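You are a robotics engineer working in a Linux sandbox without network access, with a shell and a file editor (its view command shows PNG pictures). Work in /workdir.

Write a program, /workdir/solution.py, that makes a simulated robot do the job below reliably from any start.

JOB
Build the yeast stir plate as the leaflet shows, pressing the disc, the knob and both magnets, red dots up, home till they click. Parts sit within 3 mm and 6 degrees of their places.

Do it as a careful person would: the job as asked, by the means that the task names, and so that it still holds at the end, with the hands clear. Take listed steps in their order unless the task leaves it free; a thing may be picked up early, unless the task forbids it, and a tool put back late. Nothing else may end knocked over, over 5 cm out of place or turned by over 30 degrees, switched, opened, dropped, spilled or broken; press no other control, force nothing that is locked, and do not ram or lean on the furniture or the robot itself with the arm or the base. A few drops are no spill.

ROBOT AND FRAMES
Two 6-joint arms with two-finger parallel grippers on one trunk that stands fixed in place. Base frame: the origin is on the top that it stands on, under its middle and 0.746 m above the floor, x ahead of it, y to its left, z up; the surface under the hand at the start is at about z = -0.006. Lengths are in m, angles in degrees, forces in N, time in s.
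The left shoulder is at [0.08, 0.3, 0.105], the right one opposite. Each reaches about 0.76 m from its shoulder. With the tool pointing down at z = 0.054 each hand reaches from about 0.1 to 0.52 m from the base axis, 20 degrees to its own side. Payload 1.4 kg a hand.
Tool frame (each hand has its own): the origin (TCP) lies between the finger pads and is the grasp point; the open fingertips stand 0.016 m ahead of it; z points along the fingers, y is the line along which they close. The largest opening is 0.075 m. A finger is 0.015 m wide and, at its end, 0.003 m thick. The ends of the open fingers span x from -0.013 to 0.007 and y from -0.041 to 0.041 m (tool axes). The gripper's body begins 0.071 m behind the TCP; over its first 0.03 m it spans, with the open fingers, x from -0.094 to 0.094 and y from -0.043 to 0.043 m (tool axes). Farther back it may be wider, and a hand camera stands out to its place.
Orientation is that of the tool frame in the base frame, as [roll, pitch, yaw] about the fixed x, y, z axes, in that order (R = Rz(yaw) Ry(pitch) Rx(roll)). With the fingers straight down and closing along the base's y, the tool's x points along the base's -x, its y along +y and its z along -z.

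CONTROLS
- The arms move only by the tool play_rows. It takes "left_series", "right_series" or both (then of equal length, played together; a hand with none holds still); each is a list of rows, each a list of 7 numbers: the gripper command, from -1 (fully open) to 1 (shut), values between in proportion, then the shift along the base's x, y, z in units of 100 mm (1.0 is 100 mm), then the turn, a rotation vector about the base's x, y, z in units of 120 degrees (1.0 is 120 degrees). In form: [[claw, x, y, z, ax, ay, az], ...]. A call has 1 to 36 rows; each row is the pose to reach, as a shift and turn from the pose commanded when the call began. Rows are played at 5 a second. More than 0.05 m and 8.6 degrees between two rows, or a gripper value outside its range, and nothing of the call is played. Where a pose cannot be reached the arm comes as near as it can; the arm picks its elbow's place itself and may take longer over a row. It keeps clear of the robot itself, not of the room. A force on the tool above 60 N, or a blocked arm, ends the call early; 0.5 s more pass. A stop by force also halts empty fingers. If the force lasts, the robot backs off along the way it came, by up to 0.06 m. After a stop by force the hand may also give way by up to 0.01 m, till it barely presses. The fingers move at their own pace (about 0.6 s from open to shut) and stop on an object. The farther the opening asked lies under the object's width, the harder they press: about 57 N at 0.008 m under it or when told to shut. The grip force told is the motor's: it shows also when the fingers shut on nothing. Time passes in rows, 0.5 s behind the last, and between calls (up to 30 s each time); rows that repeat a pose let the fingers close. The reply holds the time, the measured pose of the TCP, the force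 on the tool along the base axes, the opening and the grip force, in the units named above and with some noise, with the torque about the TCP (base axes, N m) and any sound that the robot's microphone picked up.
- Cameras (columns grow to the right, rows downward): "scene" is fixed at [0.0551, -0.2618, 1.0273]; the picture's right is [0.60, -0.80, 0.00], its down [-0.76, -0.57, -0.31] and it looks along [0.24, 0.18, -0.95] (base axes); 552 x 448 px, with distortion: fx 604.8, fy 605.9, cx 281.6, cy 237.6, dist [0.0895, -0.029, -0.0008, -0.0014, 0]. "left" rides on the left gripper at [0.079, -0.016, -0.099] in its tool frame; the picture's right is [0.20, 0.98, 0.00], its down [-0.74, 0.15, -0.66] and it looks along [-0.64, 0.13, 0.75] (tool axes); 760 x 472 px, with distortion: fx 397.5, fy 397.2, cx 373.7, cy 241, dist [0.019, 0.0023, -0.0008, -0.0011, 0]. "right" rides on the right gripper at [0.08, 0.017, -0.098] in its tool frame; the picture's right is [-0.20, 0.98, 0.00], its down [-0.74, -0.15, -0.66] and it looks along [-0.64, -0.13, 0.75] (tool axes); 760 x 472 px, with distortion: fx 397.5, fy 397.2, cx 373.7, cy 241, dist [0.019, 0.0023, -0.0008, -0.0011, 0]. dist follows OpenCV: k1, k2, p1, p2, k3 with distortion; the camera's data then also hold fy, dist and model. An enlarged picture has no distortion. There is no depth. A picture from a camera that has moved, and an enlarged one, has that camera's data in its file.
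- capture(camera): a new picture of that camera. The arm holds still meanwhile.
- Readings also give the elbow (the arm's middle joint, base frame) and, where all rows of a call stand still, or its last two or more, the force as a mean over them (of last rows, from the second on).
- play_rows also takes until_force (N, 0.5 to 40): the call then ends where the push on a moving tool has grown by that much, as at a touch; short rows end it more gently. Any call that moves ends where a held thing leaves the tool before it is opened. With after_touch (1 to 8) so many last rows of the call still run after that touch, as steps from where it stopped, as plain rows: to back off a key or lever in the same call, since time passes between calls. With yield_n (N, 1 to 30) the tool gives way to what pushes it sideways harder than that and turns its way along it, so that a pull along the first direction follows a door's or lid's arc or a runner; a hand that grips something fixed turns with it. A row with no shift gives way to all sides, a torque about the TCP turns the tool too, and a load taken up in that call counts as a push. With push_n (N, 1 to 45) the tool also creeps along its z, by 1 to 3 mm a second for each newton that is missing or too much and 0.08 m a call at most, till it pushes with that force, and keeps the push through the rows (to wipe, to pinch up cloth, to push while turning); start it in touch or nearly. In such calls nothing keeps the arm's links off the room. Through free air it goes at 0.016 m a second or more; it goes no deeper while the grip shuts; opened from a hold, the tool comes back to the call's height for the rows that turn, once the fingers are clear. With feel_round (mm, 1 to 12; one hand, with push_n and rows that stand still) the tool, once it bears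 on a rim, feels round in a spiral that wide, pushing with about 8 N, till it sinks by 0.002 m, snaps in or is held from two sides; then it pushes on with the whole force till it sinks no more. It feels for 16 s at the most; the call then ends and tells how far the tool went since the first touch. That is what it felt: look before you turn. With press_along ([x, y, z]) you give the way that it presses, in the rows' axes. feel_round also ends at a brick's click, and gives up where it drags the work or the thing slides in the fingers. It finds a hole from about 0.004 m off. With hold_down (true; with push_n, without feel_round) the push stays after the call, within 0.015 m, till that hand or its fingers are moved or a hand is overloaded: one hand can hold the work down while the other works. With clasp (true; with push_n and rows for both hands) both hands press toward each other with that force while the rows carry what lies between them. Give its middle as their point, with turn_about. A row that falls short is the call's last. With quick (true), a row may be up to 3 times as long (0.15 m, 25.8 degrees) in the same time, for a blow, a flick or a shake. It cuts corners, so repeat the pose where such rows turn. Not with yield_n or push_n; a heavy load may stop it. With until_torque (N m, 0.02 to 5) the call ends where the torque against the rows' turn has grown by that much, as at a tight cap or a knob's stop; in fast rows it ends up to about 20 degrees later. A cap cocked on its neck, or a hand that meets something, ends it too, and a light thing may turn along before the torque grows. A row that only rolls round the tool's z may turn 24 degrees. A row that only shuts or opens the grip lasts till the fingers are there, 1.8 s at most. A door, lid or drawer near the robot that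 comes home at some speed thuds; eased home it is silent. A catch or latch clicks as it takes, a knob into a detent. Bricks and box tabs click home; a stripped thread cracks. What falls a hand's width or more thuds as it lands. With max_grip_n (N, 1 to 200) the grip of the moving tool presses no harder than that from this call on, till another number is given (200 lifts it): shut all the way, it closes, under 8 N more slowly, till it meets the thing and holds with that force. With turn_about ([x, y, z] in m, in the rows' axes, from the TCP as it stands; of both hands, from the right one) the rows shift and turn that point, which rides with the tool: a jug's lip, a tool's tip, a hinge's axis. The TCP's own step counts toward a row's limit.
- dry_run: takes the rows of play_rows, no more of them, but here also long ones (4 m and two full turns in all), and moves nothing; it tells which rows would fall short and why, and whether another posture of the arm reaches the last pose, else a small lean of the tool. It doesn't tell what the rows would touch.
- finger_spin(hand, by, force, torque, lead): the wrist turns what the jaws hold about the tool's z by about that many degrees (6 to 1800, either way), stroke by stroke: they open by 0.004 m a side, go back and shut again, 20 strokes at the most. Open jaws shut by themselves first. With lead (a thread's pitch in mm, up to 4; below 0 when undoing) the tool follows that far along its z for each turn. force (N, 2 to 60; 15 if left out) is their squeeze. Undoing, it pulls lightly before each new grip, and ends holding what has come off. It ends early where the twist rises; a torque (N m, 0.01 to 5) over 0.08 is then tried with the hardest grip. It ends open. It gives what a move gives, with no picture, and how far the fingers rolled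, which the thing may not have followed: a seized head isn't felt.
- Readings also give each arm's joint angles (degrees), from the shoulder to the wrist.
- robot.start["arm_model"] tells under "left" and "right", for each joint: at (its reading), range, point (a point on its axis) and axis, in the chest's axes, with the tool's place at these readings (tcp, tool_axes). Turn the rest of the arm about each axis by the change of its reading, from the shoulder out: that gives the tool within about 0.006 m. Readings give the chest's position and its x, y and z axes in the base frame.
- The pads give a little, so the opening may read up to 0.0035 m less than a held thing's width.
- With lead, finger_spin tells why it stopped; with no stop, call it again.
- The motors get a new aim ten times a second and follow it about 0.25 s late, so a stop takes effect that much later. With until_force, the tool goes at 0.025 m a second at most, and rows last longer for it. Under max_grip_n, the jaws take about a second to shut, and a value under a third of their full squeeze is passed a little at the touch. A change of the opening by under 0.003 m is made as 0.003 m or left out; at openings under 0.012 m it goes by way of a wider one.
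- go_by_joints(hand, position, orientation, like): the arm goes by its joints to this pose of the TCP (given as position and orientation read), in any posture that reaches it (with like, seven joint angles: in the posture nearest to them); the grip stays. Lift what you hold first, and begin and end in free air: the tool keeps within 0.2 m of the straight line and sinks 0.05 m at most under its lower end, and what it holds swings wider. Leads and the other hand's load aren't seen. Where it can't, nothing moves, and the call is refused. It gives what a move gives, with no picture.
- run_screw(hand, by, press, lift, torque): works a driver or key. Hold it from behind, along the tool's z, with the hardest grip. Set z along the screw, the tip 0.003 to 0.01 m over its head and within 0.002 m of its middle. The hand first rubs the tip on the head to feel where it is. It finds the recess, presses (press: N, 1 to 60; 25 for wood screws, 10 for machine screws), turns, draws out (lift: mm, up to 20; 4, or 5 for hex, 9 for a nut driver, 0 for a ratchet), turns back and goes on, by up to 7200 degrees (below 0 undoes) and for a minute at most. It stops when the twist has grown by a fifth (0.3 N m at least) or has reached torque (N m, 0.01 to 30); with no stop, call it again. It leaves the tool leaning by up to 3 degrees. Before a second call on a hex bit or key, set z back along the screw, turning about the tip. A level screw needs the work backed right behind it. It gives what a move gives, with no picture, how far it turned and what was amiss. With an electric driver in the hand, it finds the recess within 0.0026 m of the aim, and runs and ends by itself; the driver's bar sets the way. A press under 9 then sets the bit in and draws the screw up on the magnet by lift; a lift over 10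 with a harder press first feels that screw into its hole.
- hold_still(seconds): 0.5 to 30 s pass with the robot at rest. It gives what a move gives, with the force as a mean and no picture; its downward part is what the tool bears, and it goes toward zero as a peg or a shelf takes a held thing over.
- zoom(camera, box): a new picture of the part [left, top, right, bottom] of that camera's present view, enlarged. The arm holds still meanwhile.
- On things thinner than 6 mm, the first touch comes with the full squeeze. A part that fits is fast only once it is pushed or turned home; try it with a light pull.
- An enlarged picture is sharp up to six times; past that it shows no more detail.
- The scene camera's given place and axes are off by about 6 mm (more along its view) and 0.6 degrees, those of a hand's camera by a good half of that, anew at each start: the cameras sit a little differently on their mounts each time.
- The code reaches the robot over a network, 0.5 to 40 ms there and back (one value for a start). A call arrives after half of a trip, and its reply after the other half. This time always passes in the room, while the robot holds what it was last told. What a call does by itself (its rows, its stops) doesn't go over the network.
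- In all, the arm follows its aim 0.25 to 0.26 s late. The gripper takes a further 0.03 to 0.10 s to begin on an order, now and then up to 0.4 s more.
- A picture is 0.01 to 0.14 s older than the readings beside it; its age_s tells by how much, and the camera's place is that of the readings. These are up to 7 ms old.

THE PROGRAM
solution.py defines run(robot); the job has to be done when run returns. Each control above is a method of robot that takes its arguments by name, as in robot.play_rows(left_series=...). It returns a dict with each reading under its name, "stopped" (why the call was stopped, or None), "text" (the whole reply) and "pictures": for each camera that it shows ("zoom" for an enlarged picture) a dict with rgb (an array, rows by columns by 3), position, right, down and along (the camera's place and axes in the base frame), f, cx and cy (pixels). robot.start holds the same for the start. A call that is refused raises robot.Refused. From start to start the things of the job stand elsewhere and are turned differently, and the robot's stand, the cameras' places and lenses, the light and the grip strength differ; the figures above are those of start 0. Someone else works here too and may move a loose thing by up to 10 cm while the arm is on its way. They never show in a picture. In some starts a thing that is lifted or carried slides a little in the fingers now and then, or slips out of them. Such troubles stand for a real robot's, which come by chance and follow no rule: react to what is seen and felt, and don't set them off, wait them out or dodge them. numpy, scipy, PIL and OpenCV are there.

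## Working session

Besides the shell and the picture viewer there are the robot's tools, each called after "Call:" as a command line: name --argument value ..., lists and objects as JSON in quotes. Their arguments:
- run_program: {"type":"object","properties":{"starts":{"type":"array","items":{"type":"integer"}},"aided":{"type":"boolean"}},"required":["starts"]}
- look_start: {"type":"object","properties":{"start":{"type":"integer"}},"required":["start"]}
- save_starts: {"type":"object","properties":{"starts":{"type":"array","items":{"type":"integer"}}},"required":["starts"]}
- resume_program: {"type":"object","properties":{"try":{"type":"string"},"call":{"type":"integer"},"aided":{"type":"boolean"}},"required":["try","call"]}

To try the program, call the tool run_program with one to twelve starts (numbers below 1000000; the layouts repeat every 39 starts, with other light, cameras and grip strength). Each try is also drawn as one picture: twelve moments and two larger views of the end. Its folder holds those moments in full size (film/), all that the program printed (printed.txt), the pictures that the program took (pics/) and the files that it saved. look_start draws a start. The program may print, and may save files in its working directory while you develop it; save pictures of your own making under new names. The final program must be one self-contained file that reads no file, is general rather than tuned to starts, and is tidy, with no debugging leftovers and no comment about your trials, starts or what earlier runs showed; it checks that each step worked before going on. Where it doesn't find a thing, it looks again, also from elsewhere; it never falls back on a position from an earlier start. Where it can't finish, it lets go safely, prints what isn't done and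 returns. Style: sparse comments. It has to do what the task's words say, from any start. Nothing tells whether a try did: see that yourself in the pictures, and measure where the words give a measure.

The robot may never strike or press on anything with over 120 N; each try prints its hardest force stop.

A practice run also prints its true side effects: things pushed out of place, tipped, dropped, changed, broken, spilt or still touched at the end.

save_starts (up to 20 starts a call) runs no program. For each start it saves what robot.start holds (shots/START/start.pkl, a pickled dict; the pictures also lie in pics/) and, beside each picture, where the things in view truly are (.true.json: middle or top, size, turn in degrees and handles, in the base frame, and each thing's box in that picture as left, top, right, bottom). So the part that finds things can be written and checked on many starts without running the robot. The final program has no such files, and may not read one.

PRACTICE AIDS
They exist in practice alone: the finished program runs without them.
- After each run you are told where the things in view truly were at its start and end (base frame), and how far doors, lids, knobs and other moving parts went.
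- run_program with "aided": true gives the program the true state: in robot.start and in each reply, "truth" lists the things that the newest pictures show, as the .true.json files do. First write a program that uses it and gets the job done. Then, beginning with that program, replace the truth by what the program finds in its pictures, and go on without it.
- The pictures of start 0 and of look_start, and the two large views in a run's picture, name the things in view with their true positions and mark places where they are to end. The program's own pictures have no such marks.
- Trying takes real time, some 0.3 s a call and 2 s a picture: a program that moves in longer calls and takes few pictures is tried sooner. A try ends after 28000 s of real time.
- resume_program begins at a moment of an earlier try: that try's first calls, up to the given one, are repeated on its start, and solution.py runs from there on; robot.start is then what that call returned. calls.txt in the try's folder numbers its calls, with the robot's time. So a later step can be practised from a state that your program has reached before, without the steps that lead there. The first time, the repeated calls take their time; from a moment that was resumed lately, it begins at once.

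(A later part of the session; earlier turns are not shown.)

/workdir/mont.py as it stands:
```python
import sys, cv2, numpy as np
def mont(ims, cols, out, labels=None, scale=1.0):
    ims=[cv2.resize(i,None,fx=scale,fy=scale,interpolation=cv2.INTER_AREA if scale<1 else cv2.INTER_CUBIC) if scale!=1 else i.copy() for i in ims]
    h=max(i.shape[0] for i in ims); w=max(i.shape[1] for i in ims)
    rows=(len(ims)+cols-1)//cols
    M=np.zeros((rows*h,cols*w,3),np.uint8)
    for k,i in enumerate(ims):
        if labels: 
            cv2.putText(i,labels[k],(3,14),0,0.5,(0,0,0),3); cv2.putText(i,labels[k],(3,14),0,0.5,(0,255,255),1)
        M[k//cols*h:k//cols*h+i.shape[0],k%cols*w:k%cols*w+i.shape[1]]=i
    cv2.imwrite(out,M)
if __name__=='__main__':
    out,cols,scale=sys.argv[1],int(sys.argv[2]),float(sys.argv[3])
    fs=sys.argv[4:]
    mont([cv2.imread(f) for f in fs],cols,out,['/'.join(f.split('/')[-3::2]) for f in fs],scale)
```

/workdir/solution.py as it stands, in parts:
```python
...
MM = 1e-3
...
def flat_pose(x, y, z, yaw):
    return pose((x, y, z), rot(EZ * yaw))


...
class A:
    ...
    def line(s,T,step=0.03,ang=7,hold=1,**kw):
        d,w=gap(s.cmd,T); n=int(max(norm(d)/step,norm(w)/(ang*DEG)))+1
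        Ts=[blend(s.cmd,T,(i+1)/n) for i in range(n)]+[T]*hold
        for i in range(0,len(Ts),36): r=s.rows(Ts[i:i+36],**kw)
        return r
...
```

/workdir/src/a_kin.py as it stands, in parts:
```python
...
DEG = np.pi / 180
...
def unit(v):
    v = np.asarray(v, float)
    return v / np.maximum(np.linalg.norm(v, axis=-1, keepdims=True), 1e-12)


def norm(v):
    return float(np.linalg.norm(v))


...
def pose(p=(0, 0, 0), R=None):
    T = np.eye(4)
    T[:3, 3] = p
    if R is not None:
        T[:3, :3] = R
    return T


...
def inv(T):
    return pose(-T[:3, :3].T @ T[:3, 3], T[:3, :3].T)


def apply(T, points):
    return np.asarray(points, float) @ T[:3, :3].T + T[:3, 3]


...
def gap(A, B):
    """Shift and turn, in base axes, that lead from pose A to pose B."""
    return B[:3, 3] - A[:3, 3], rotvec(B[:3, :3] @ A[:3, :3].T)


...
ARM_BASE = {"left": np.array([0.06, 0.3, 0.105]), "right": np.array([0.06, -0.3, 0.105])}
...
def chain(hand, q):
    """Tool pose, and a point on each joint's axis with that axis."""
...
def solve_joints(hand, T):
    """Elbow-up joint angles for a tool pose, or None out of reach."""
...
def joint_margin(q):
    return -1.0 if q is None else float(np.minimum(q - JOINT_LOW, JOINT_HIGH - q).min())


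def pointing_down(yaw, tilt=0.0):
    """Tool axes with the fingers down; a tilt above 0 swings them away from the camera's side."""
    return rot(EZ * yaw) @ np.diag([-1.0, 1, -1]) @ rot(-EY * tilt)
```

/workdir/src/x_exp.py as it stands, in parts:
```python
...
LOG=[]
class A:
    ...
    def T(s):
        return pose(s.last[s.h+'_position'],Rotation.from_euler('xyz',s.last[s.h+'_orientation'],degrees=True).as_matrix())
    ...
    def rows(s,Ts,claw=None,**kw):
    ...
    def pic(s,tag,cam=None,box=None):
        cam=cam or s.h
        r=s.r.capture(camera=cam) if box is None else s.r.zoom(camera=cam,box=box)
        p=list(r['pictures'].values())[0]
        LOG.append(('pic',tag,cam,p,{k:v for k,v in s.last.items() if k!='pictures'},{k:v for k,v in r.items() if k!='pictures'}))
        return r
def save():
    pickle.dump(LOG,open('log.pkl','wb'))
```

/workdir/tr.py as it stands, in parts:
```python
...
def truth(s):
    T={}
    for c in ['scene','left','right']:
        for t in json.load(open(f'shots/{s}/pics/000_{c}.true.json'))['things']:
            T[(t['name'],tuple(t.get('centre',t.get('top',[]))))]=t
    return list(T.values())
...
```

```bash
cd /workdir; head -n 48 runs/003_start0/printed.txt | cut -c1-420; python3 - <<'E'
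import pickle
L=pickle.load(open('runs/003_start0/log.pkl','rb'))
for e in L:
    if e[0]=='move':
        t=e[3]['text']; t=[l for l in t.split('\n') if not l.startswith(('left_','right_','chest','clock'))]
        if t: print(e[3]['clock'],str(t)[:260])
E
ls runs/003_start0/pics | grep png
```

```text
clock: 1.8
left_position: [0.3946, 0.2975, 0.1161]
left_orientation: [-180.0, -2.0, 180.0]
left_force: [0.5, -0.9, 0.7]
left_torque: [-0.01, -0.01, 0.01]
left_grip_width: 0.075
left_grip_force: 0.1
left_joint angles: [0.4, 25.8, 0.0, 75.2, 81.0, 90.0, 0.4]
left_elbow: [0.195, 0.299, 0.3432]
right_position: [0.3297, -0.1887, 0.1173]
right_orientation: [179.7, -0.3, -169.1]
right_force: [-3.0, -1.6, -2.7]
right_torque: [0.05, -0.03, 0.06]
right_grip_width: 0.075
right_grip_force: 0.1
right_joint angles: [20.7, 14.0, 0.0, 90.6, 75.6, 89.7, 9.8]
right_elbow: [0.1379, -0.2701, 0.3611]
right joints allow a turn about the tool's z of: [110.0, -130.0]
chest position: [0.0001, -0.0001, 0.105]
chest axes: [[1.0, 0.0, 0.0], [0.0, 1.0, 0.0], [0.0, 0.0, 1.0]] dict_keys(['stopped', 'text', 'clock', 'left_position', 'left_orientation', 'left_force', 'left_torque', 'left_grip_width', 'left_grip_force', 'left_joint angles', 'left_elbow', 'right_position', 'right_orientation', 'right_force', 'right_torque', 'right_grip_width', 'right_grip_force', 'right_joint angles', 'right_elbow', "right joints allow a turn abou
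taken dict_keys(['stopped', 'text', 'taken', 'truth', 'pictures']) 1.273336410522461
[25.3 12.2 11.4 66.5 -0.  14.3]
(array([ 1.9,  0. , -2.4]), array([ 0. ,  0.4, -0. ])) [25.1 13.  11.  66.4 -0.2 14.1] [2.0, 0.3, 0.3] (array([ 0.00018249, -0.00039088,  0.00016185]), array([ 1.81625068e-04, -6.16715407e-04,  5.32224875e-06]))
[ 38.    9.4  10.1  70.5  -0.  -42. ]
(array([ 0.2,  0.6, -0.1]), array([ 0. , -0.3, -0.1])) [ 38.2   9.3  10.2  70.2   0.2 -41.7] [4.6, 3.2, 2.0] (array([ 9.32080867e-05, -3.60822919e-04, -4.01833372e-05]), array([3.05223871e-04, 8.12460445e-04, 5.72768283e-06]))
[12.8  1.8 18.5 69.7 -0.  72.8]
(array([-0.5, -0.1, -1.5]), array([-0.2, -0.1,  0.1])) [13.   1.7 18.9 69.4  0.2 72.8] [1.0, 0.9, -0.5] (array([ 3.57484217e-04, -1.60923112e-04,  9.95354125e-05]), array([ 0.00038346, -0.00097098, -0.00174353]))
[27.3 -7.  20.8 52.1  6.8 14.9]
(array([-0.1,  0.1, -0.5]), array([-0.2,  0.3, -0.4])) [27.5 -6.6 20.5 52.4  7.1 15.3] [1.8, 0.2, 0.6] (array([-9.67683544e-05, -2.67170591e-04,  1.01450765e-04]), array([-6.14713443e-06, -3.38272878e-04, -9.26089009e-04]))
[27.3 -6.3 29.3 42.9  6.8 14.9]
(array([0.8, 0.4, 3.2]), array([-0.1, -0.2, -0. ])) [27.5 -6.3 28.7 43.3  7.  15. ] [-0.4, 0.0, 0.9] (array([ 7.15249388e-06, -4.60299487e-04,  3.18799395e-04]), array([-0.00088174,  0.00034727, -0.00041476]))
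[ 37.4  -0.9  22.3  67.3  -9.9 -82.5]
(array([ 0.2, -0.2, -0.2]), array([ 0.1, -0.2, -0.2])) [ 37.3  -1.1  22.5  67.   -9.9 -82.3] [-0.5, -0.2, -0.8] (array([-1.16005614e-05,  9.85845108e-05, -2.30572158e-04]), array([-0.00095598,  0.00084177,  0.00087125]))
[ 21.5  -1.1  24.8  68.3   9.8 101.7]
(array([-16.9,  34.9,   7.3]), array([   0.3,    0.2, -127. ])) [  35.7   -1.3   23.3   72.3   -9.  -117.8] [1.0, 1.4, 0.4] (array([ 4.59724671e-06, -1.07299525e-04, -2.92368448e-04]), array([-0.00081827,  0.00119919, -0.00141704]))
0 1 [ 311. -170.   80.] [0.2823, -0.1551, 0.0872] [35.9, -1.0, 0.0, 113.1, 72.6, 81.3, -117.6] [-0.5, -1.7, -1.3]
0 1 [ 312. -170.   80.] [0.2835, -0.1551, 0.0878] [35.8, -0.9, 0.0, 112.9, 72.7, 81.3, -117.7] [-1.2, -1.2, 0.5]
0 1 [ 313. -170.   80.] [0.2844, -0.1556, 0.0878] [35.7, -0.7, 0.0, 112.7, 72.8, 81.3, -117.7] [-3.9, -1.9, -1.6]
0 1 [ 314. -170.   80.] [0.2847, -0.1548, 0.0876] [35.7, -0.4, 0.0, 112.5, 72.8, 81.3, -117.7] [-1.8, -0.8, -0.8]
0 1 [ 315. -170.   80.] [0.2858, -0.1539, 0.0881] [35.7, -0.3, 0.0, 112.2, 72.9, 81.3, -117.7] [-1.8, -0.1, -0.4]
0 1 [ 316. -170.   80.] [0.2862, -0.1537, 0.0877] [35.7, -0.2, 0.0, 112.2, 72.8, 81.3, -117.7] [-0.9, 0.0, 1.1]
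0 -1 [ 315. -170.   80.] [0.2861, -0.1538, 0.0877] [35.7, -0.2, 0.0, 112.2, 72.8, 81.3, -117.7] [-0.6, -0.3, -0.1]
0 -1 [ 314. -170.   80.] [0.2859, -0.1539, 0.0876] [35.7, -0.2, 0.0, 112.2, 72.8, 81.3, -117.7] [1.0, 1.3, 1.0]
0 -1 [ 313. -170.   80.] [0.2846, -0.1543, 0.0873] [35.8, -0.4, 0.0, 112.5, 72.8, 81.3, -117.7] [1.2, 1.1, -0.6]
0 -1 [ 312. -170.   80.] [0.2846, -0.1543, 0.0873] [35.8, -0.4, 0.0, 112.5, 72.8, 81.3, -117.7] [1.6, 1.3, 0.4]
0 -1 [ 311. -170.   80.] [0.2831, -0.1551, 0.0868] [35.9, -0.7, 0.0, 112.9, 72.7, 81.3, -117.7] [0.7, 0.8, 0.3]
0 -1 [ 310. -170.   80.] [0.2827, -0.1551, 0.0874] [35.9, -0.8, 0.0, 112.9, 72.8, 81.3, -117.7] [0.8, 0.2, 0.8]
0 -1 [ 309. -170.   80.] [0.2819, -0.1541, 0.0875] [36.2, -0.8, 0.0, 112.9, 72.8, 81.3, -117.4] [1.0, -0.2, 0.7]
1.8 ["right joints allow a turn about the tool's z of: [110.0, -130.0]"]
2.9 ["right joints allow a turn about the tool's z of: [100.0, -140.0]"]
5.6 ["right joints allow a turn about the tool's z of: [170.0, -70.0]"]
10.6 ["right joints allow a turn about the tool's z of: [40.0, -200.0]"]
13.5 ["right joints allow a turn about the tool's z of: [100.0, -140.0]"]
14.6 ["right joints allow a turn about the tool's z of: [100.0, -140.0]"]
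18.6 ["right joints allow a turn about the tool's z of: [210.0, -30.0]"]
20.3 ['right hand out of reach, approached as far as the arm can: row 6 (row 6: joint 6 at its end (1 is at the shoulder); short by 0.004 m and 9.0 degrees)', "right joints allow a turn about the tool's z of: [250.0, 0.0]"]
21.0 ['right hand out of reach, approached as far as the arm can: row 1 (row 1: joint 6 at its end (1 is at the shoulder); short by 0.001 m and 6.0 degrees)', "right joints allow a turn about the tool's z of: [250.0, 0.0]"]
22.0 ["right joints allow a turn about the tool's z of: [250.0, 0.0]"]
22.9 ["right joints allow a turn about the tool's z of: [250.0, 0.0]"]
23.8 ["right joints allow a turn about the tool's z of: [250.0, 0.0]"]
24.7 ["right joints allow a turn about the tool's z of: [250.0, 0.0]"]
25.6 ["right joints allow a turn about the tool's z of: [250.0, 0.0]"]
26.5 ["right joints allow a turn about the tool's z of: [250.0, 0.0]"]
27.4 ["right joints allow a turn about the tool's z of: [250.0, 0.0]"]
28.4 ["right joints allow a turn about the tool's z of: [250.0, 0.0]"]
29.3 ["right joints allow a turn about the tool's z of: [250.0, 0.0]"]
30.2 ["right joints allow a turn about the tool's z of: [250.0, 0.0]"]
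31.1 ["right joints allow a turn about the tool's z of: [250.0, 0.0]"]
32.0 ["right joints allow a turn about the tool's z of: [250.0, 0.0]"]
32.9 ["right joints allow a turn about the tool's z of: [250.0, 0.0]"]
33.8 ["right joints allow a turn about the tool's z of: [250.0, 0.0]"]
34.8 ["right joints allow a turn about the tool's z of: [250.0, 0.0]"]
35.7 ["right joints allow a turn about the tool's z of: [250.0, 0.0]"]
36.6 ["right joints allow a turn about the tool's z of: [250.0, 0.0]"]
37.5 ["right joints allow a turn about the tool's z of: [250.0, 0.0]"]
38.4 ["right joints allow a turn about the tool's z of: [250.0, 0.0]"]
39.3 ["right joints allow a turn about the tool's z of: [250.0, 0.0]"]
40.2 ["right joints allow a turn about the tool's z of: [250.0, 0.0]"]
41.1 ["right joints allow a turn about the tool's z of: [250.0, 0.0]"]
42.1 ["right joints allow a turn about the tool's z of: [250.0, 0.0]"]
43.0 ["right joints allow a turn about the tool's z of: [250.0, 0.0]"]
43.9 ["right joints allow a turn about the tool's z of: [250.0, 0.0]"]
44.8 ["right joints allow a turn about the tool's z of: [250.0, 0.0]"]
45.7 ["right joints allow a turn about the tool's z of: [250.0, 0.0]"]
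46.7 ["right joints allow a turn about the tool's z of: [250.0, 0.0]"]
47.6 ["right joints allow a turn about the tool's z of: [250.0, 0.0]"]
48.5 ["right joints allow a turn about the tool's z of: [250.0, 0.0]"]
49.4 ["right joints allow a turn about the tool's z of: [250.0, 0.0]"]
50.3 ["right joints allow a turn about the tool's z of: [250.0, 0.0]"]
51.2 ["right joints allow a turn about the tool's z of: [250.0, 0.0]"]
52.1 ["right joints allow a turn about the tool's z of: [250.0, 0.0]"]
53.1 ["right joints allow a turn about the tool's z of: [250.0, 0.0]"]
54.0 ["right joints allow a turn about the tool's z of: [250.0, 0.0]"]
54.9 ["right joints allow a turn about the tool's z of: [250.0, 0.0]"]
55.8 ["right joints allow a turn about the tool's z of: [250.0, 0.0]"]
56.7 ["right joints allow a turn about the tool's z of: [250.0, 0.0]"]
57.6 ["right joints allow a turn about the tool's z of: [250.0, 0.0]"]
58.5 ["right joints allow a turn about the tool's z of: [250.0, 0.0]"]
59.5 ["right joints allow a turn about the tool's z of: [250.0, 0.0]"]
60.4 ["right joints allow a turn about the tool's z of: [250.0, 0.0]"]
61.3 ["right joints allow a turn about the tool's z of: [250.0, 0.0]"]
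62.2 ["right joints allow a turn about the tool's z of: [250.0, 0.0]"]
63.1 ["right joints allow a turn about the tool's z of: [250.0, 0.0]"]
64.0 ["right joints allow a turn about the tool's z of: [250.0, 0.0]"]
64.9 ["right joints allow a turn about the tool's z of: [250.0, 0.0]"]
66.2 ["right joints allow a turn about the tool's z of: [230.0, -20.0]"]
70.6 ['left hand out of reach, approached as far as the arm can: row 19 (row 19: joint 4 at its end (1 is at the shoulder); short by 0.01 m and 7.0 degrees)', "left joints allow a turn about the tool's z of: [80.0, -40.0]"]
71.9 ['right hand out of reach, approached as far as the arm can: row 4 (row 4: joint 6 at its end (1 is at the shoulder); short by 0.001 m and 7.0 degrees)', "right joints allow a turn about the tool's z of: [250.0, 0.0]"]
77.2 ["right joints allow a turn about the tool's z of: [80.0, -160.0]"]
79.0 ["right joints allow a turn about the tool's z of: [80.0, -160.0]"]
80.7 ["right joints allow a turn about the tool's z of: [80.0, -160.0]"]
000_left.png
000_right.png
000_scene.png
002_right.png
004_right.png
007_right.png
009_right.png
012_right.png
014_right.png
017_right.png
019_right.png
078_scene.png
080_left.png
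083_left.png
086_left.png
088_left.png
089_right.png
091_left.png
092_right.png
```

```bash
cd /workdir; P=runs/003_start0/pics; python3 mont.py tmp/a.png 2 1 $P/002_right.png $P/004_right.png $P/007_right.png $P/012_right.png $P/089_right.png $P/092_right.png; python3 mont.py tmp/b.png 2 1 $P/080_left.png $P/083_left.png $P/086_left.png $P/088_left.png
```

```text
(no output)
```

View /workdir/tmp/a.png

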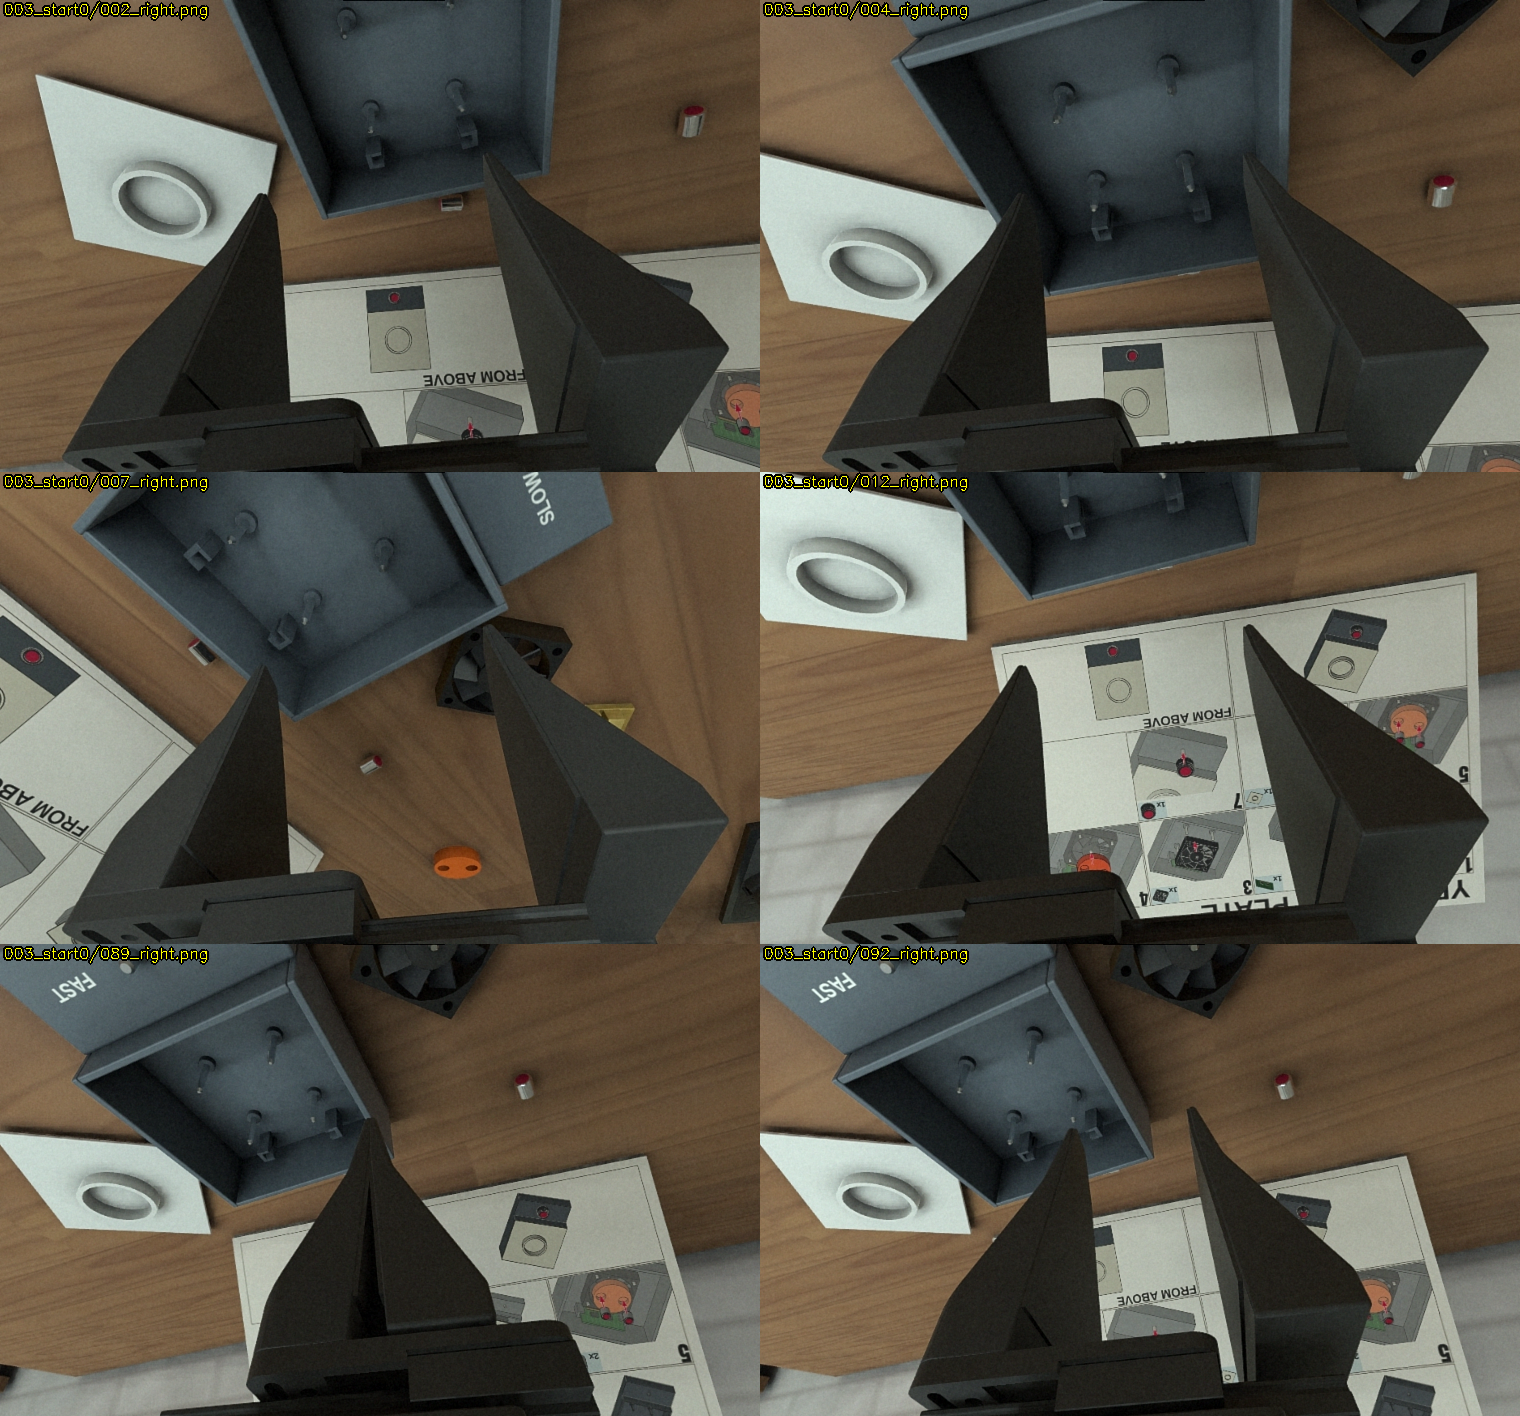

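View /workdir/tmp/b.png

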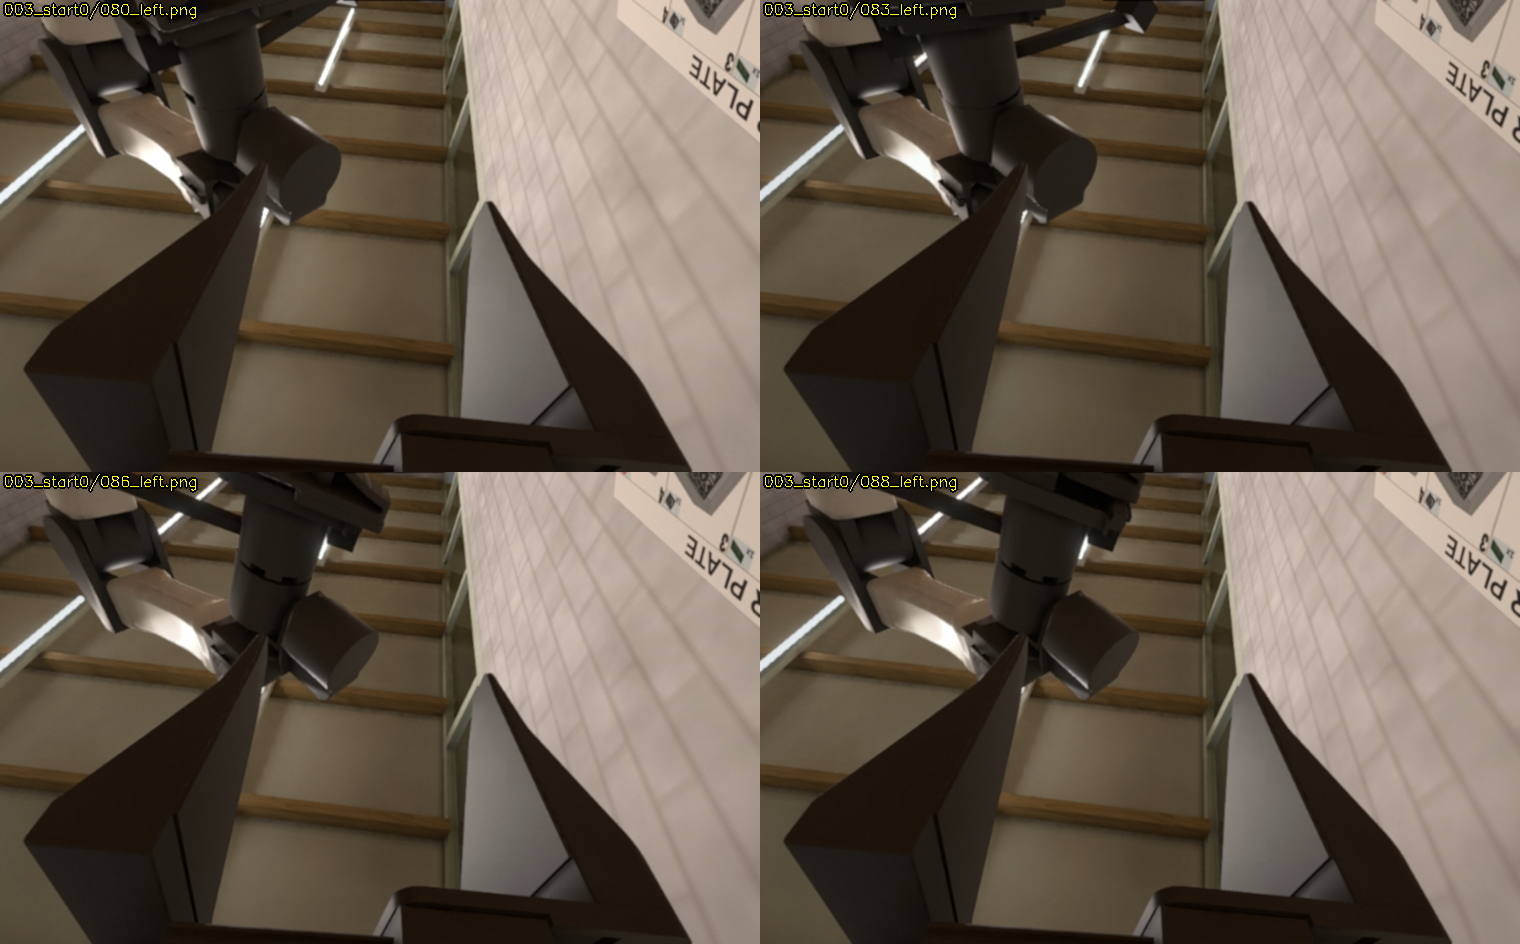

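```bash
cd /workdir; cat > src/b_cam.py <<'E'


# ----------------------------------------------------------------- cameras

class View:
    """One picture with its lens and the pose of its camera."""

    def __init__(self, picture):
        self.rgb = np.ascontiguousarray(picture["rgb"], dtype=np.uint8)
        self.size = np.array(self.rgb.shape[1::-1])
        self.focal = np.array([picture["f"], picture.get("fy", picture["f"])], float)
        self.centre = np.array([picture["cx"], picture["cy"]], float) - 0.5
        self.dist = np.array(picture.get("dist", np.zeros(5)), float)
        u, _, vt = np.linalg.svd(np.column_stack([picture["right"], picture["down"], picture["along"]]))
        self.T = pose(picture["position"], u @ vt)

    def pixels(self, local):
        z = np.maximum(local[..., 2], 1e-3)
        x, y = np.clip(local[..., 0] / z, -1.6, 1.6), np.clip(local[..., 1] / z, -1.6, 1.6)
        k1, k2, p1, p2, k3 = self.dist
        r2 = x * x + y * y
        gain = 1 + r2 * (k1 + r2 * (k2 + r2 * k3))
        u = x * gain + 2 * p1 * x * y + p2 * (r2 + 2 * x * x)
        v = y * gain + p1 * (r2 + 2 * y * y) + 2 * p2 * x * y
        return np.stack([u, v], -1) * self.focal + self.centre

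    def project(self, points):
        return self.pixels(apply(inv(self.T), points))

    def local_rays(self, uv):
        uv = np.asarray(uv, float)
        ray = np.concatenate([(uv - self.centre) / self.focal, np.ones(uv.shape[:-1] + (1,))], -1)
        for _ in range(4 if self.dist.any() else 0):
            ray[..., :2] -= (self.pixels(ray) - uv) / self.focal
        return ray

    def on_plane(self, uv, z):
        ray = self.local_rays(uv) @ self.T[:3, :3].T
        return self.T[:3, 3] + ray * ((z - self.T[2, 3]) / np.minimum(ray[..., 2:], -1e-3))

    def inside(self, uv, margin=0):
        return ((uv >= margin) & (uv <= self.size - 1 - margin)).all(-1)
E
cat >> src/x_exp.py <<'E'
def jmove(s,T,hold=1,**kw):
    q0=solve_joints(s.h,s.cmd);q1=solve_joints(s.h,T)
    if joint_margin(q1)<0:
        print('unreachable',None if q1 is None else np.degrees(q1).round()); return False
    n=1
    while True:
        Ts=[chain(s.h,q0+(q1-q0)*(i/n))[0] for i in range(n+1)]
        g=[gap(a,b) for a,b in zip(Ts,Ts[1:])]
        if max(norm(d) for d,w in g)<0.04 and max(norm(w) for d,w in g)<8*DEG: break
        n+=1
    Ts=Ts[1:]+[T]*hold
    for i in range(0,len(Ts),36): s.rows(Ts[i:i+36],**kw)
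    return True
A.go=jmove
def zoomat(s,tag,cam,V,p,half):
    c=V.project(np.array(p)); h=half*V.size[1]/V.size[0]
    c=np.clip(c,[half,h],V.size-[half,h])
    return s.pic(tag,cam,[float(c[0]-half),float(c[1]-h),float(c[0]+half),float(c[1]+h)])
E
cat > tmp/e2.py <<'E'
def run(robot):
    R=A(robot,'right');L=A(robot,'left')
    S=View(robot.start['pictures']['scene'])
    for t in robot.start['truth']:
        if t['name'] in('leaflet','dried wort tub','slotted block'): continue
        zoomat(L,t['name'],'scene',S,t['centre'],85 if 'case' in t['name'] else 46)
    for yaw,claw in ((55,-1),(-35,-1),(-35,1),(55,1),(-110,0)):
        L.go(pose((0.36,0.36,0.11),pointing_down(yaw*DEG)),claw=claw,hold=3)
        zoomat(L,'g','scene',S,(0.36,0.36,0.19),140)
        zoomat(L,'g','scene',S,(0.36,0.36,0.125),46)
    save()
E
cat src/a_kin.py src/b_cam.py src/x_exp.py tmp/e2.py > solution.py
```

```text
(no output)
```

Call:
run_program --starts '[8]' --aided true

```text
start 8: the program ran to its end; ended at 18 s after 23 calls; force stops 0; side effects: none; picture: runs/004_start8/film.png
truly, at the start (base frame, m): stir plate case middle [0.441, 0.363, 0.022], turned 45.0 degrees; speed board middle [0.606, 0.175, 0.021], turned -164.0 degrees; fan middle [0.624, 0.427, 0.008], turned -103.0 degrees; stir plate top middle [0.223, 0.167, 0.006], turned 166.0 degrees; magnet disc middle [0.437, 0.106, 0.002], turned -130.0 degrees; magnet middle [0.574, 0.231, 0.002], turned 53.0 degrees; magnet middle [0.526, 0.191, 0.002], turned -139.0 degrees; speed knob middle [0.392, 0.182, 0.006], turned -151.0 degrees; slotted block middle [0.606, 0.175, 0.004], turned -164.0 degrees; leaflet middle [0.558, -0.108, 0.128], turned -143.0 degrees
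truly, at the end (base frame, m): stir plate case middle [0.441, 0.363, 0.022], turned 45.0 degrees; speed board middle [0.606, 0.175, 0.021], turned -164.0 degrees; fan middle [0.624, 0.427, 0.008], turned -103.0 degrees; stir plate top middle [0.223, 0.167, 0.006], turned 166.0 degrees; magnet disc middle [0.437, 0.106, 0.002], turned -130.0 degrees; magnet middle [0.574, 0.231, 0.002], turned 53.0 degrees; magnet middle [0.526, 0.191, 0.002], turned -139.0 degrees; speed knob middle [0.392, 0.182, 0.006], turned -151.0 degrees; leaflet middle [0.558, -0.108, 0.128], turned -143.0 degrees; slotted block middle [0.606, 0.175, 0.004], turned -164.0 degrees
```

```bash
cd /workdir; P=$(ls -d runs/*start8|tail -1)/pics; F=($(ls $P/*zoom.png)); python3 mont.py tmp/a.png 3 1 ${F[@]:0:4} ${F[@]:4:1} ${F[@]:7:1}; python3 mont.py tmp/b.png 4 0.9 ${F[@]:8:8}; python3 - <<'E'
import cv2,numpy as np
for f in 'ab':
    i=cv2.imread(f'/workdir/tmp/{f}.png'); cv2.imwrite(f'/workdir/tmp/{f}.png',(255*(i/255.)**0.65).astype(np.uint8))
E
```

```text
(no output)
```

View /workdir/tmp/a.png

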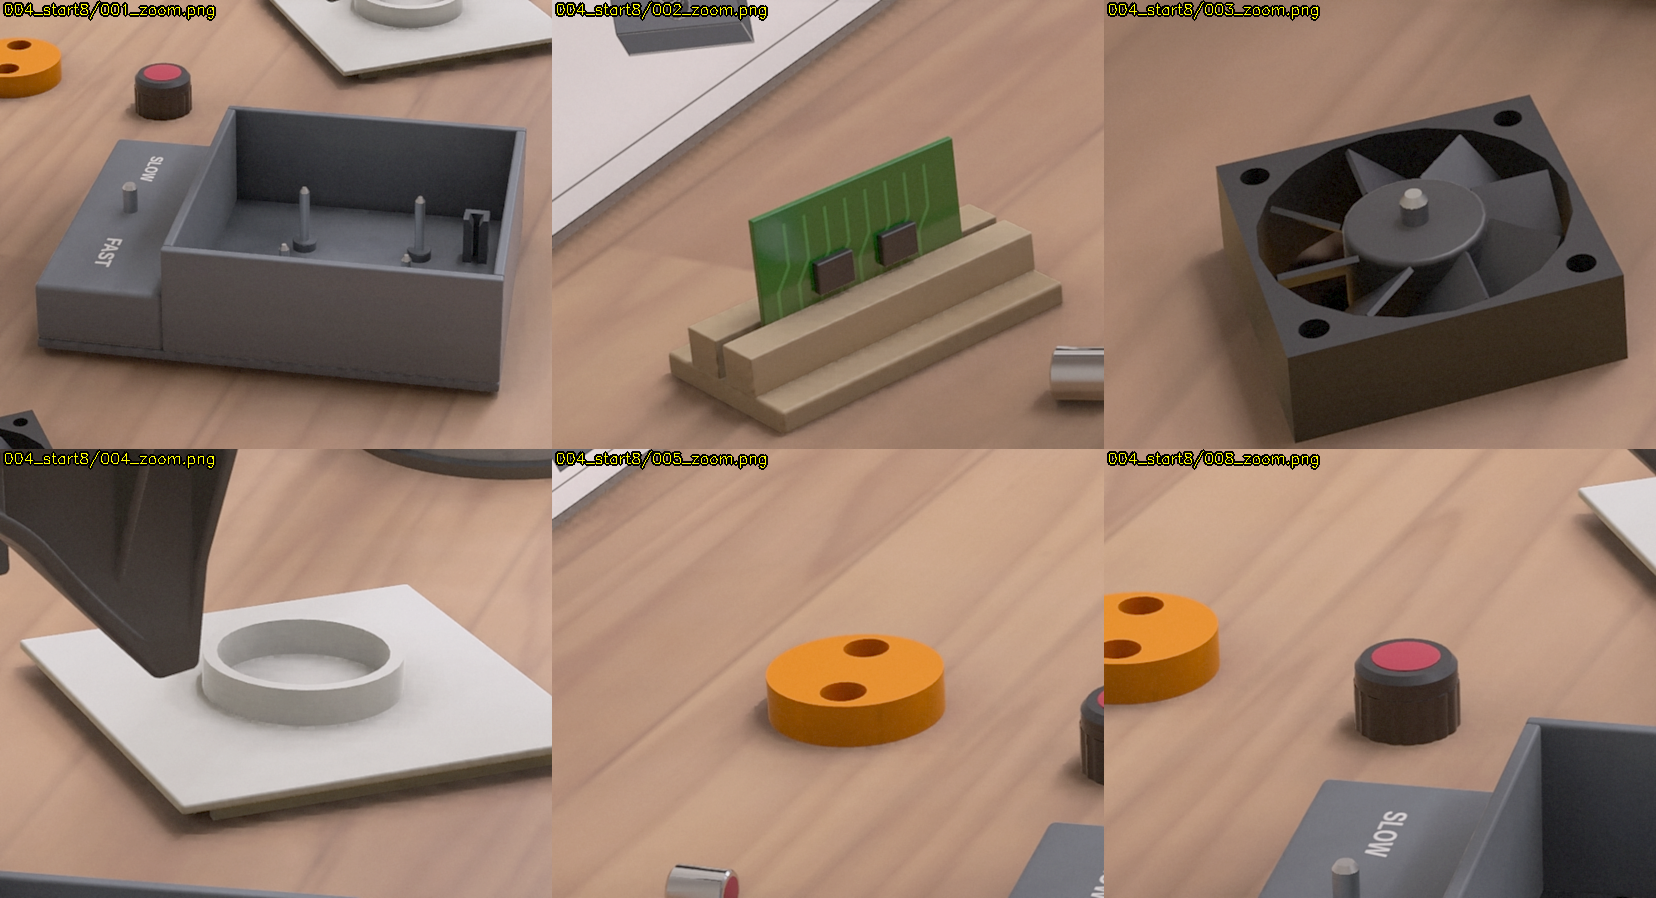

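View /workdir/tmp/b.png

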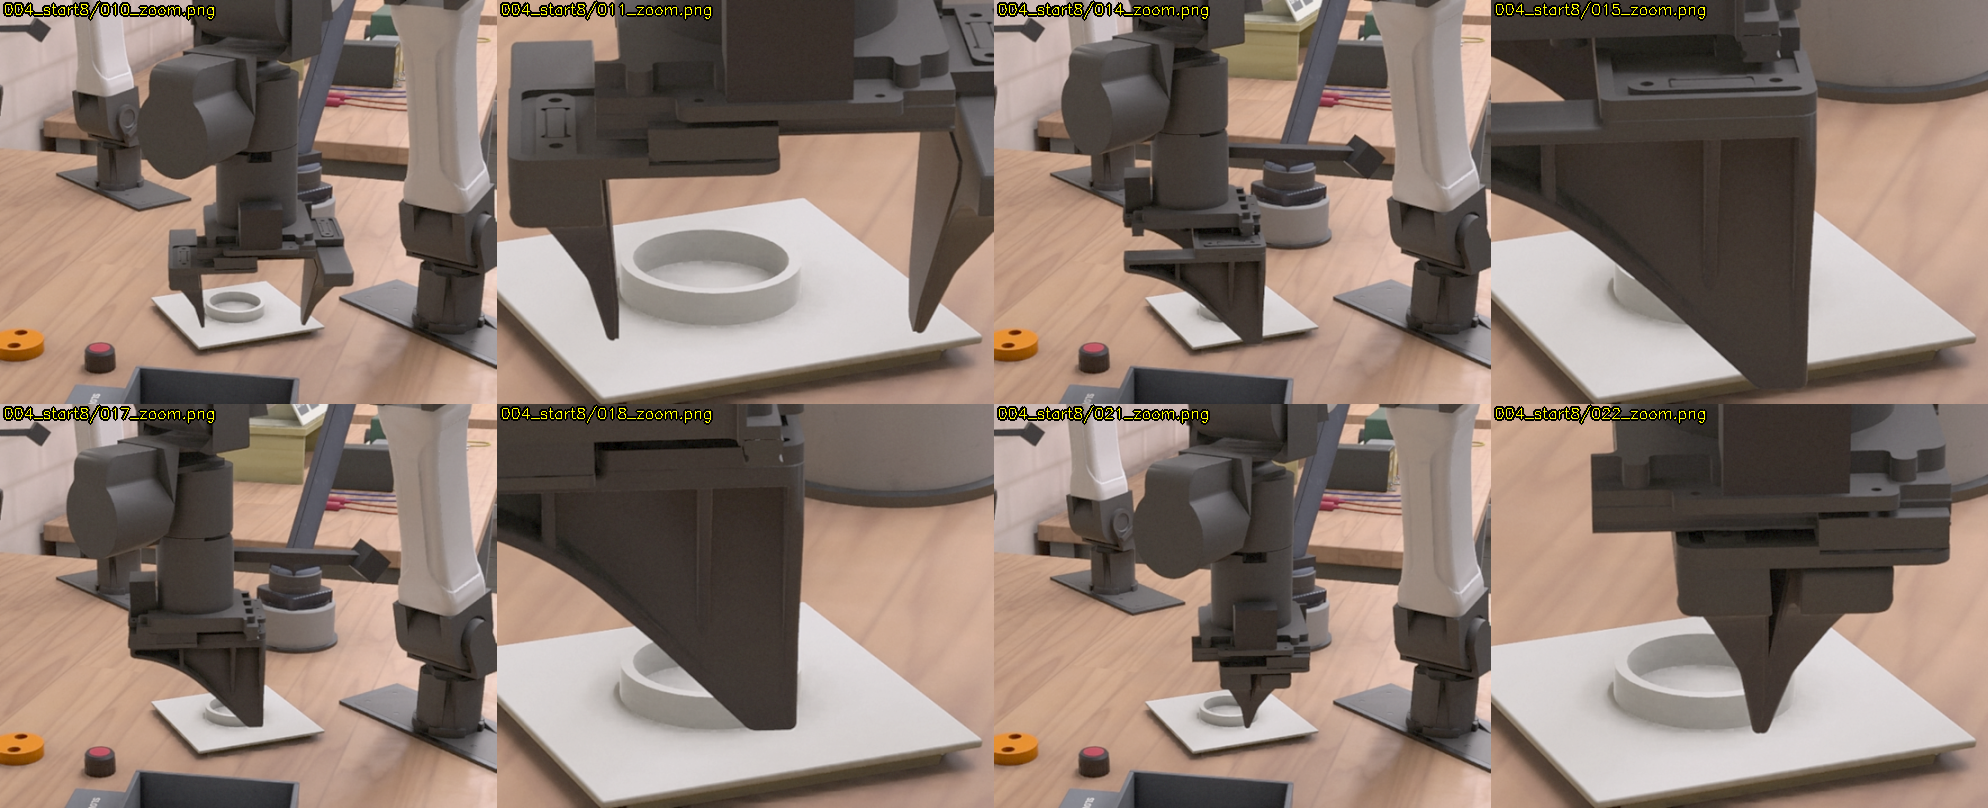

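```bash
cd /workdir
cat > tmp/e3.py <<'E'
def aim(S,p,yaw,tilt,d):
    R=pointing_down(yaw*DEG,tilt*DEG)
    cam=np.array([0.08,0.017 if S.h=='right' else -0.017,-0.099]); ray=unit(np.array([0.012,0,0.016])-cam)
    return pose(np.array(p)-R@(cam+ray*d),R)
def run(robot):
    R=A(robot,'right');L=A(robot,'left')
    S=View(robot.start['pictures']['scene'])
    R.go(pose((0.2,-0.5,0.12),pointing_down(-50*DEG)))
    tr=robot.start['truth']
    LOG.append(('truth',tr))
    for t in tr:
        if t['name'] in('leaflet','dried wort tub','slotted block'): continue
        zoomat(L,t['name'],'scene',S,t['centre'],85 if 'case' in t['name'] else 65 if 'top' in t['name'] else 46)
    for t in tr:
        if t['name'] in('leaflet','dried wort tub','slotted block'): continue
        H=L if t['centre'][1]>0.1 else R
        c=np.array(t['centre']); b=np.degrees(np.arctan2(*(c-ARM_BASE[H.h])[1::-1]))
        big='plate' in t['name']
        for yaw,tilt in (((-100,0),(-70,-15),(-35,10),(0,-10),(0,20),(35,0),(70,-20),(100,0),(100,20),(0,0)) if 'case' in t['name'] else ((-90,0),(0,0),(90,0))):
            T=aim(H,c,b+yaw,tilt,0.24 if big else 0.19)
            T[2,3]=max(T[2,3],0.075)
            if H.go(T,hold=2):
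                r=H.pic(t['name'])
                if not big: zoomat(H,t['name'],H.h,View(r['pictures'][H.h]),c,130)
        if H is L: L.go(pose((0.3,0.4,0.12),pointing_down(0)))
    save()
E
cat src/a_kin.py src/b_cam.py src/x_exp.py tmp/e3.py > solution.py
```

```text
(no output)
```

Call:
run_program --starts '[1,0]' --aided true

```text
start 1: the program ran to its end; ended at 111 s after 89 calls; force stops 0; side effects: none; picture: runs/005_start1/film.png
truly, at the start (base frame, m): stir plate case middle [0.284, -0.153, 0.017], turned -71.0 degrees; speed board middle [0.296, 0.041, 0.016], turned -96.0 degrees; fan middle [0.184, 0.002, 0.004], turned -22.0 degrees; stir plate top middle [0.434, -0.43, 0.002], turned 99.0 degrees; magnet disc middle [0.408, 0.11, -0.002], turned 103.0 degrees; magnet middle [0.429, -0.246, -0.002], turned 72.0 degrees; magnet middle [0.316, 0.168, -0.002], turned -145.0 degrees; speed knob middle [0.32, -0.362, 0.002], turned 84.0 degrees; slotted block middle [0.296, 0.041, 0.0], turned -96.0 degrees; leaflet middle [0.633, -0.005, 0.128], turned -82.0 degrees; dried wort tub middle [0.605, 0.632, 0.072], turned -84.0 degrees
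truly, at the end (base frame, m): stir plate case middle [0.284, -0.153, 0.017], turned -71.0 degrees; speed board middle [0.296, 0.041, 0.016], turned -96.0 degrees; fan middle [0.184, 0.002, 0.004], turned -22.0 degrees; stir plate top middle [0.434, -0.43, 0.002], turned 99.0 degrees; magnet disc middle [0.408, 0.11, -0.002], turned 103.0 degrees; magnet middle [0.429, -0.246, -0.002], turned 72.0 degrees; magnet middle [0.316, 0.168, -0.002], turned -145.0 degrees; speed knob middle [0.32, -0.362, 0.002], turned 84.0 degrees; slotted block middle [0.296, 0.041, 0.0], turned -96.0 degrees
unreachable [  15.    6.   13.   81.  -17. -120.]

start 0: the program ran to its end; ended at 110 s after 88 calls; force stops 0; side effects: none; picture: runs/005_start0/film.png
truly, at the start (base frame, m): stir plate case middle [0.297, -0.174, 0.019], turned -79.0 degrees; speed board middle [0.218, 0.037, 0.018], turned -109.0 degrees; fan middle [0.259, -0.06, 0.006], turned -34.0 degrees; stir plate top middle [0.401, -0.325, 0.004], turned -22.0 degrees; magnet disc middle [0.35, 0.171, 0.0], turned 162.0 degrees; magnet middle [0.419, -0.136, 0.0], turned 3.0 degrees; magnet middle [0.368, -0.002, 0.0], turned -71.0 degrees; speed knob middle [0.372, -0.46, 0.004], turned 28.0 degrees; leaflet middle [0.576, -0.078, 0.118], turned -86.0 degrees; dried wort tub middle [0.578, 0.565, 0.064], turned -83.0 degrees; slotted block middle [0.218, 0.037, 0.002], turned -109.0 degrees
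truly, at the end (base frame, m): stir plate case middle [0.232, -0.189, 0.019], turned -79.0 degrees; speed board middle [0.218, 0.037, 0.018], turned -109.0 degrees; fan middle [0.259, -0.06, 0.006], turned -34.0 degrees; stir plate top middle [0.401, -0.325, 0.004], turned -22.0 degrees; magnet disc middle [0.35, 0.171, 0.0], turned 162.0 degrees; magnet middle [0.419, -0.136, 0.0], turned 3.0 degrees; magnet middle [0.368, -0.002, 0.0], turned -71.0 degrees; speed knob middle [0.372, -0.46, 0.004], turned 28.0 degrees; dried wort tub middle [0.578, 0.565, 0.064], turned -83.0 degrees; slotted block middle [0.218, 0.037, 0.002], turned -109.0 degrees
unreachable [   9.    6.   12.   82.  -17. -120.]
```

```bash
cd /workdir; ls runs; cat > tmp/rect.py <<'E'
import sys; sys.path.insert(0,'.')
from solution import *
import glob
from mont import mont
L=pickle.load(open(glob.glob('runs/*_start1/log.pkl')[-1],'rb'))
tr={t['name']:t for e in L if e[0]=='truth' for t in e[1]}
def rect(name,z,half,ppm):
    e=[e for e in L if e[0]=='pic' and e[1]==name and e[2]=='scene'][0]
    V=View(e[3]);t=tr[name]
    T=flat_pose(*t['centre'][:2],t['foot_top_z'][0],t['yaw']*DEG)
    g=np.arange(-half*ppm,half*ppm)/ppm
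    X,Y=np.meshgrid(g,-g)
    uv=V.project(apply(T,np.dstack([X,Y,0*X+z])*MM)).astype(np.float32)
    im=cv2.remap(V.rgb[...,::-1],uv,None,cv2.INTER_CUBIC); im=(255*(im/255.)**0.7).astype(np.uint8)
    for k in range(-half//10*10,half,10):
        p=int((k+half)*ppm); cv2.line(im,(p,0),(p,8),(0,255,255));cv2.line(im,(0,p),(8,p),(0,255,255))
    return im
mont([rect('stir plate case',8,100,4),rect('fan',16,40,10),rect('magnet disc',12,40,10),rect('stir plate top',20,80,5)],2,'tmp/a.png',scale=0.8)
E
python3 tmp/rect.py
```

```text
001_start0
003_start0
004_start8
005_start0
005_start1
```

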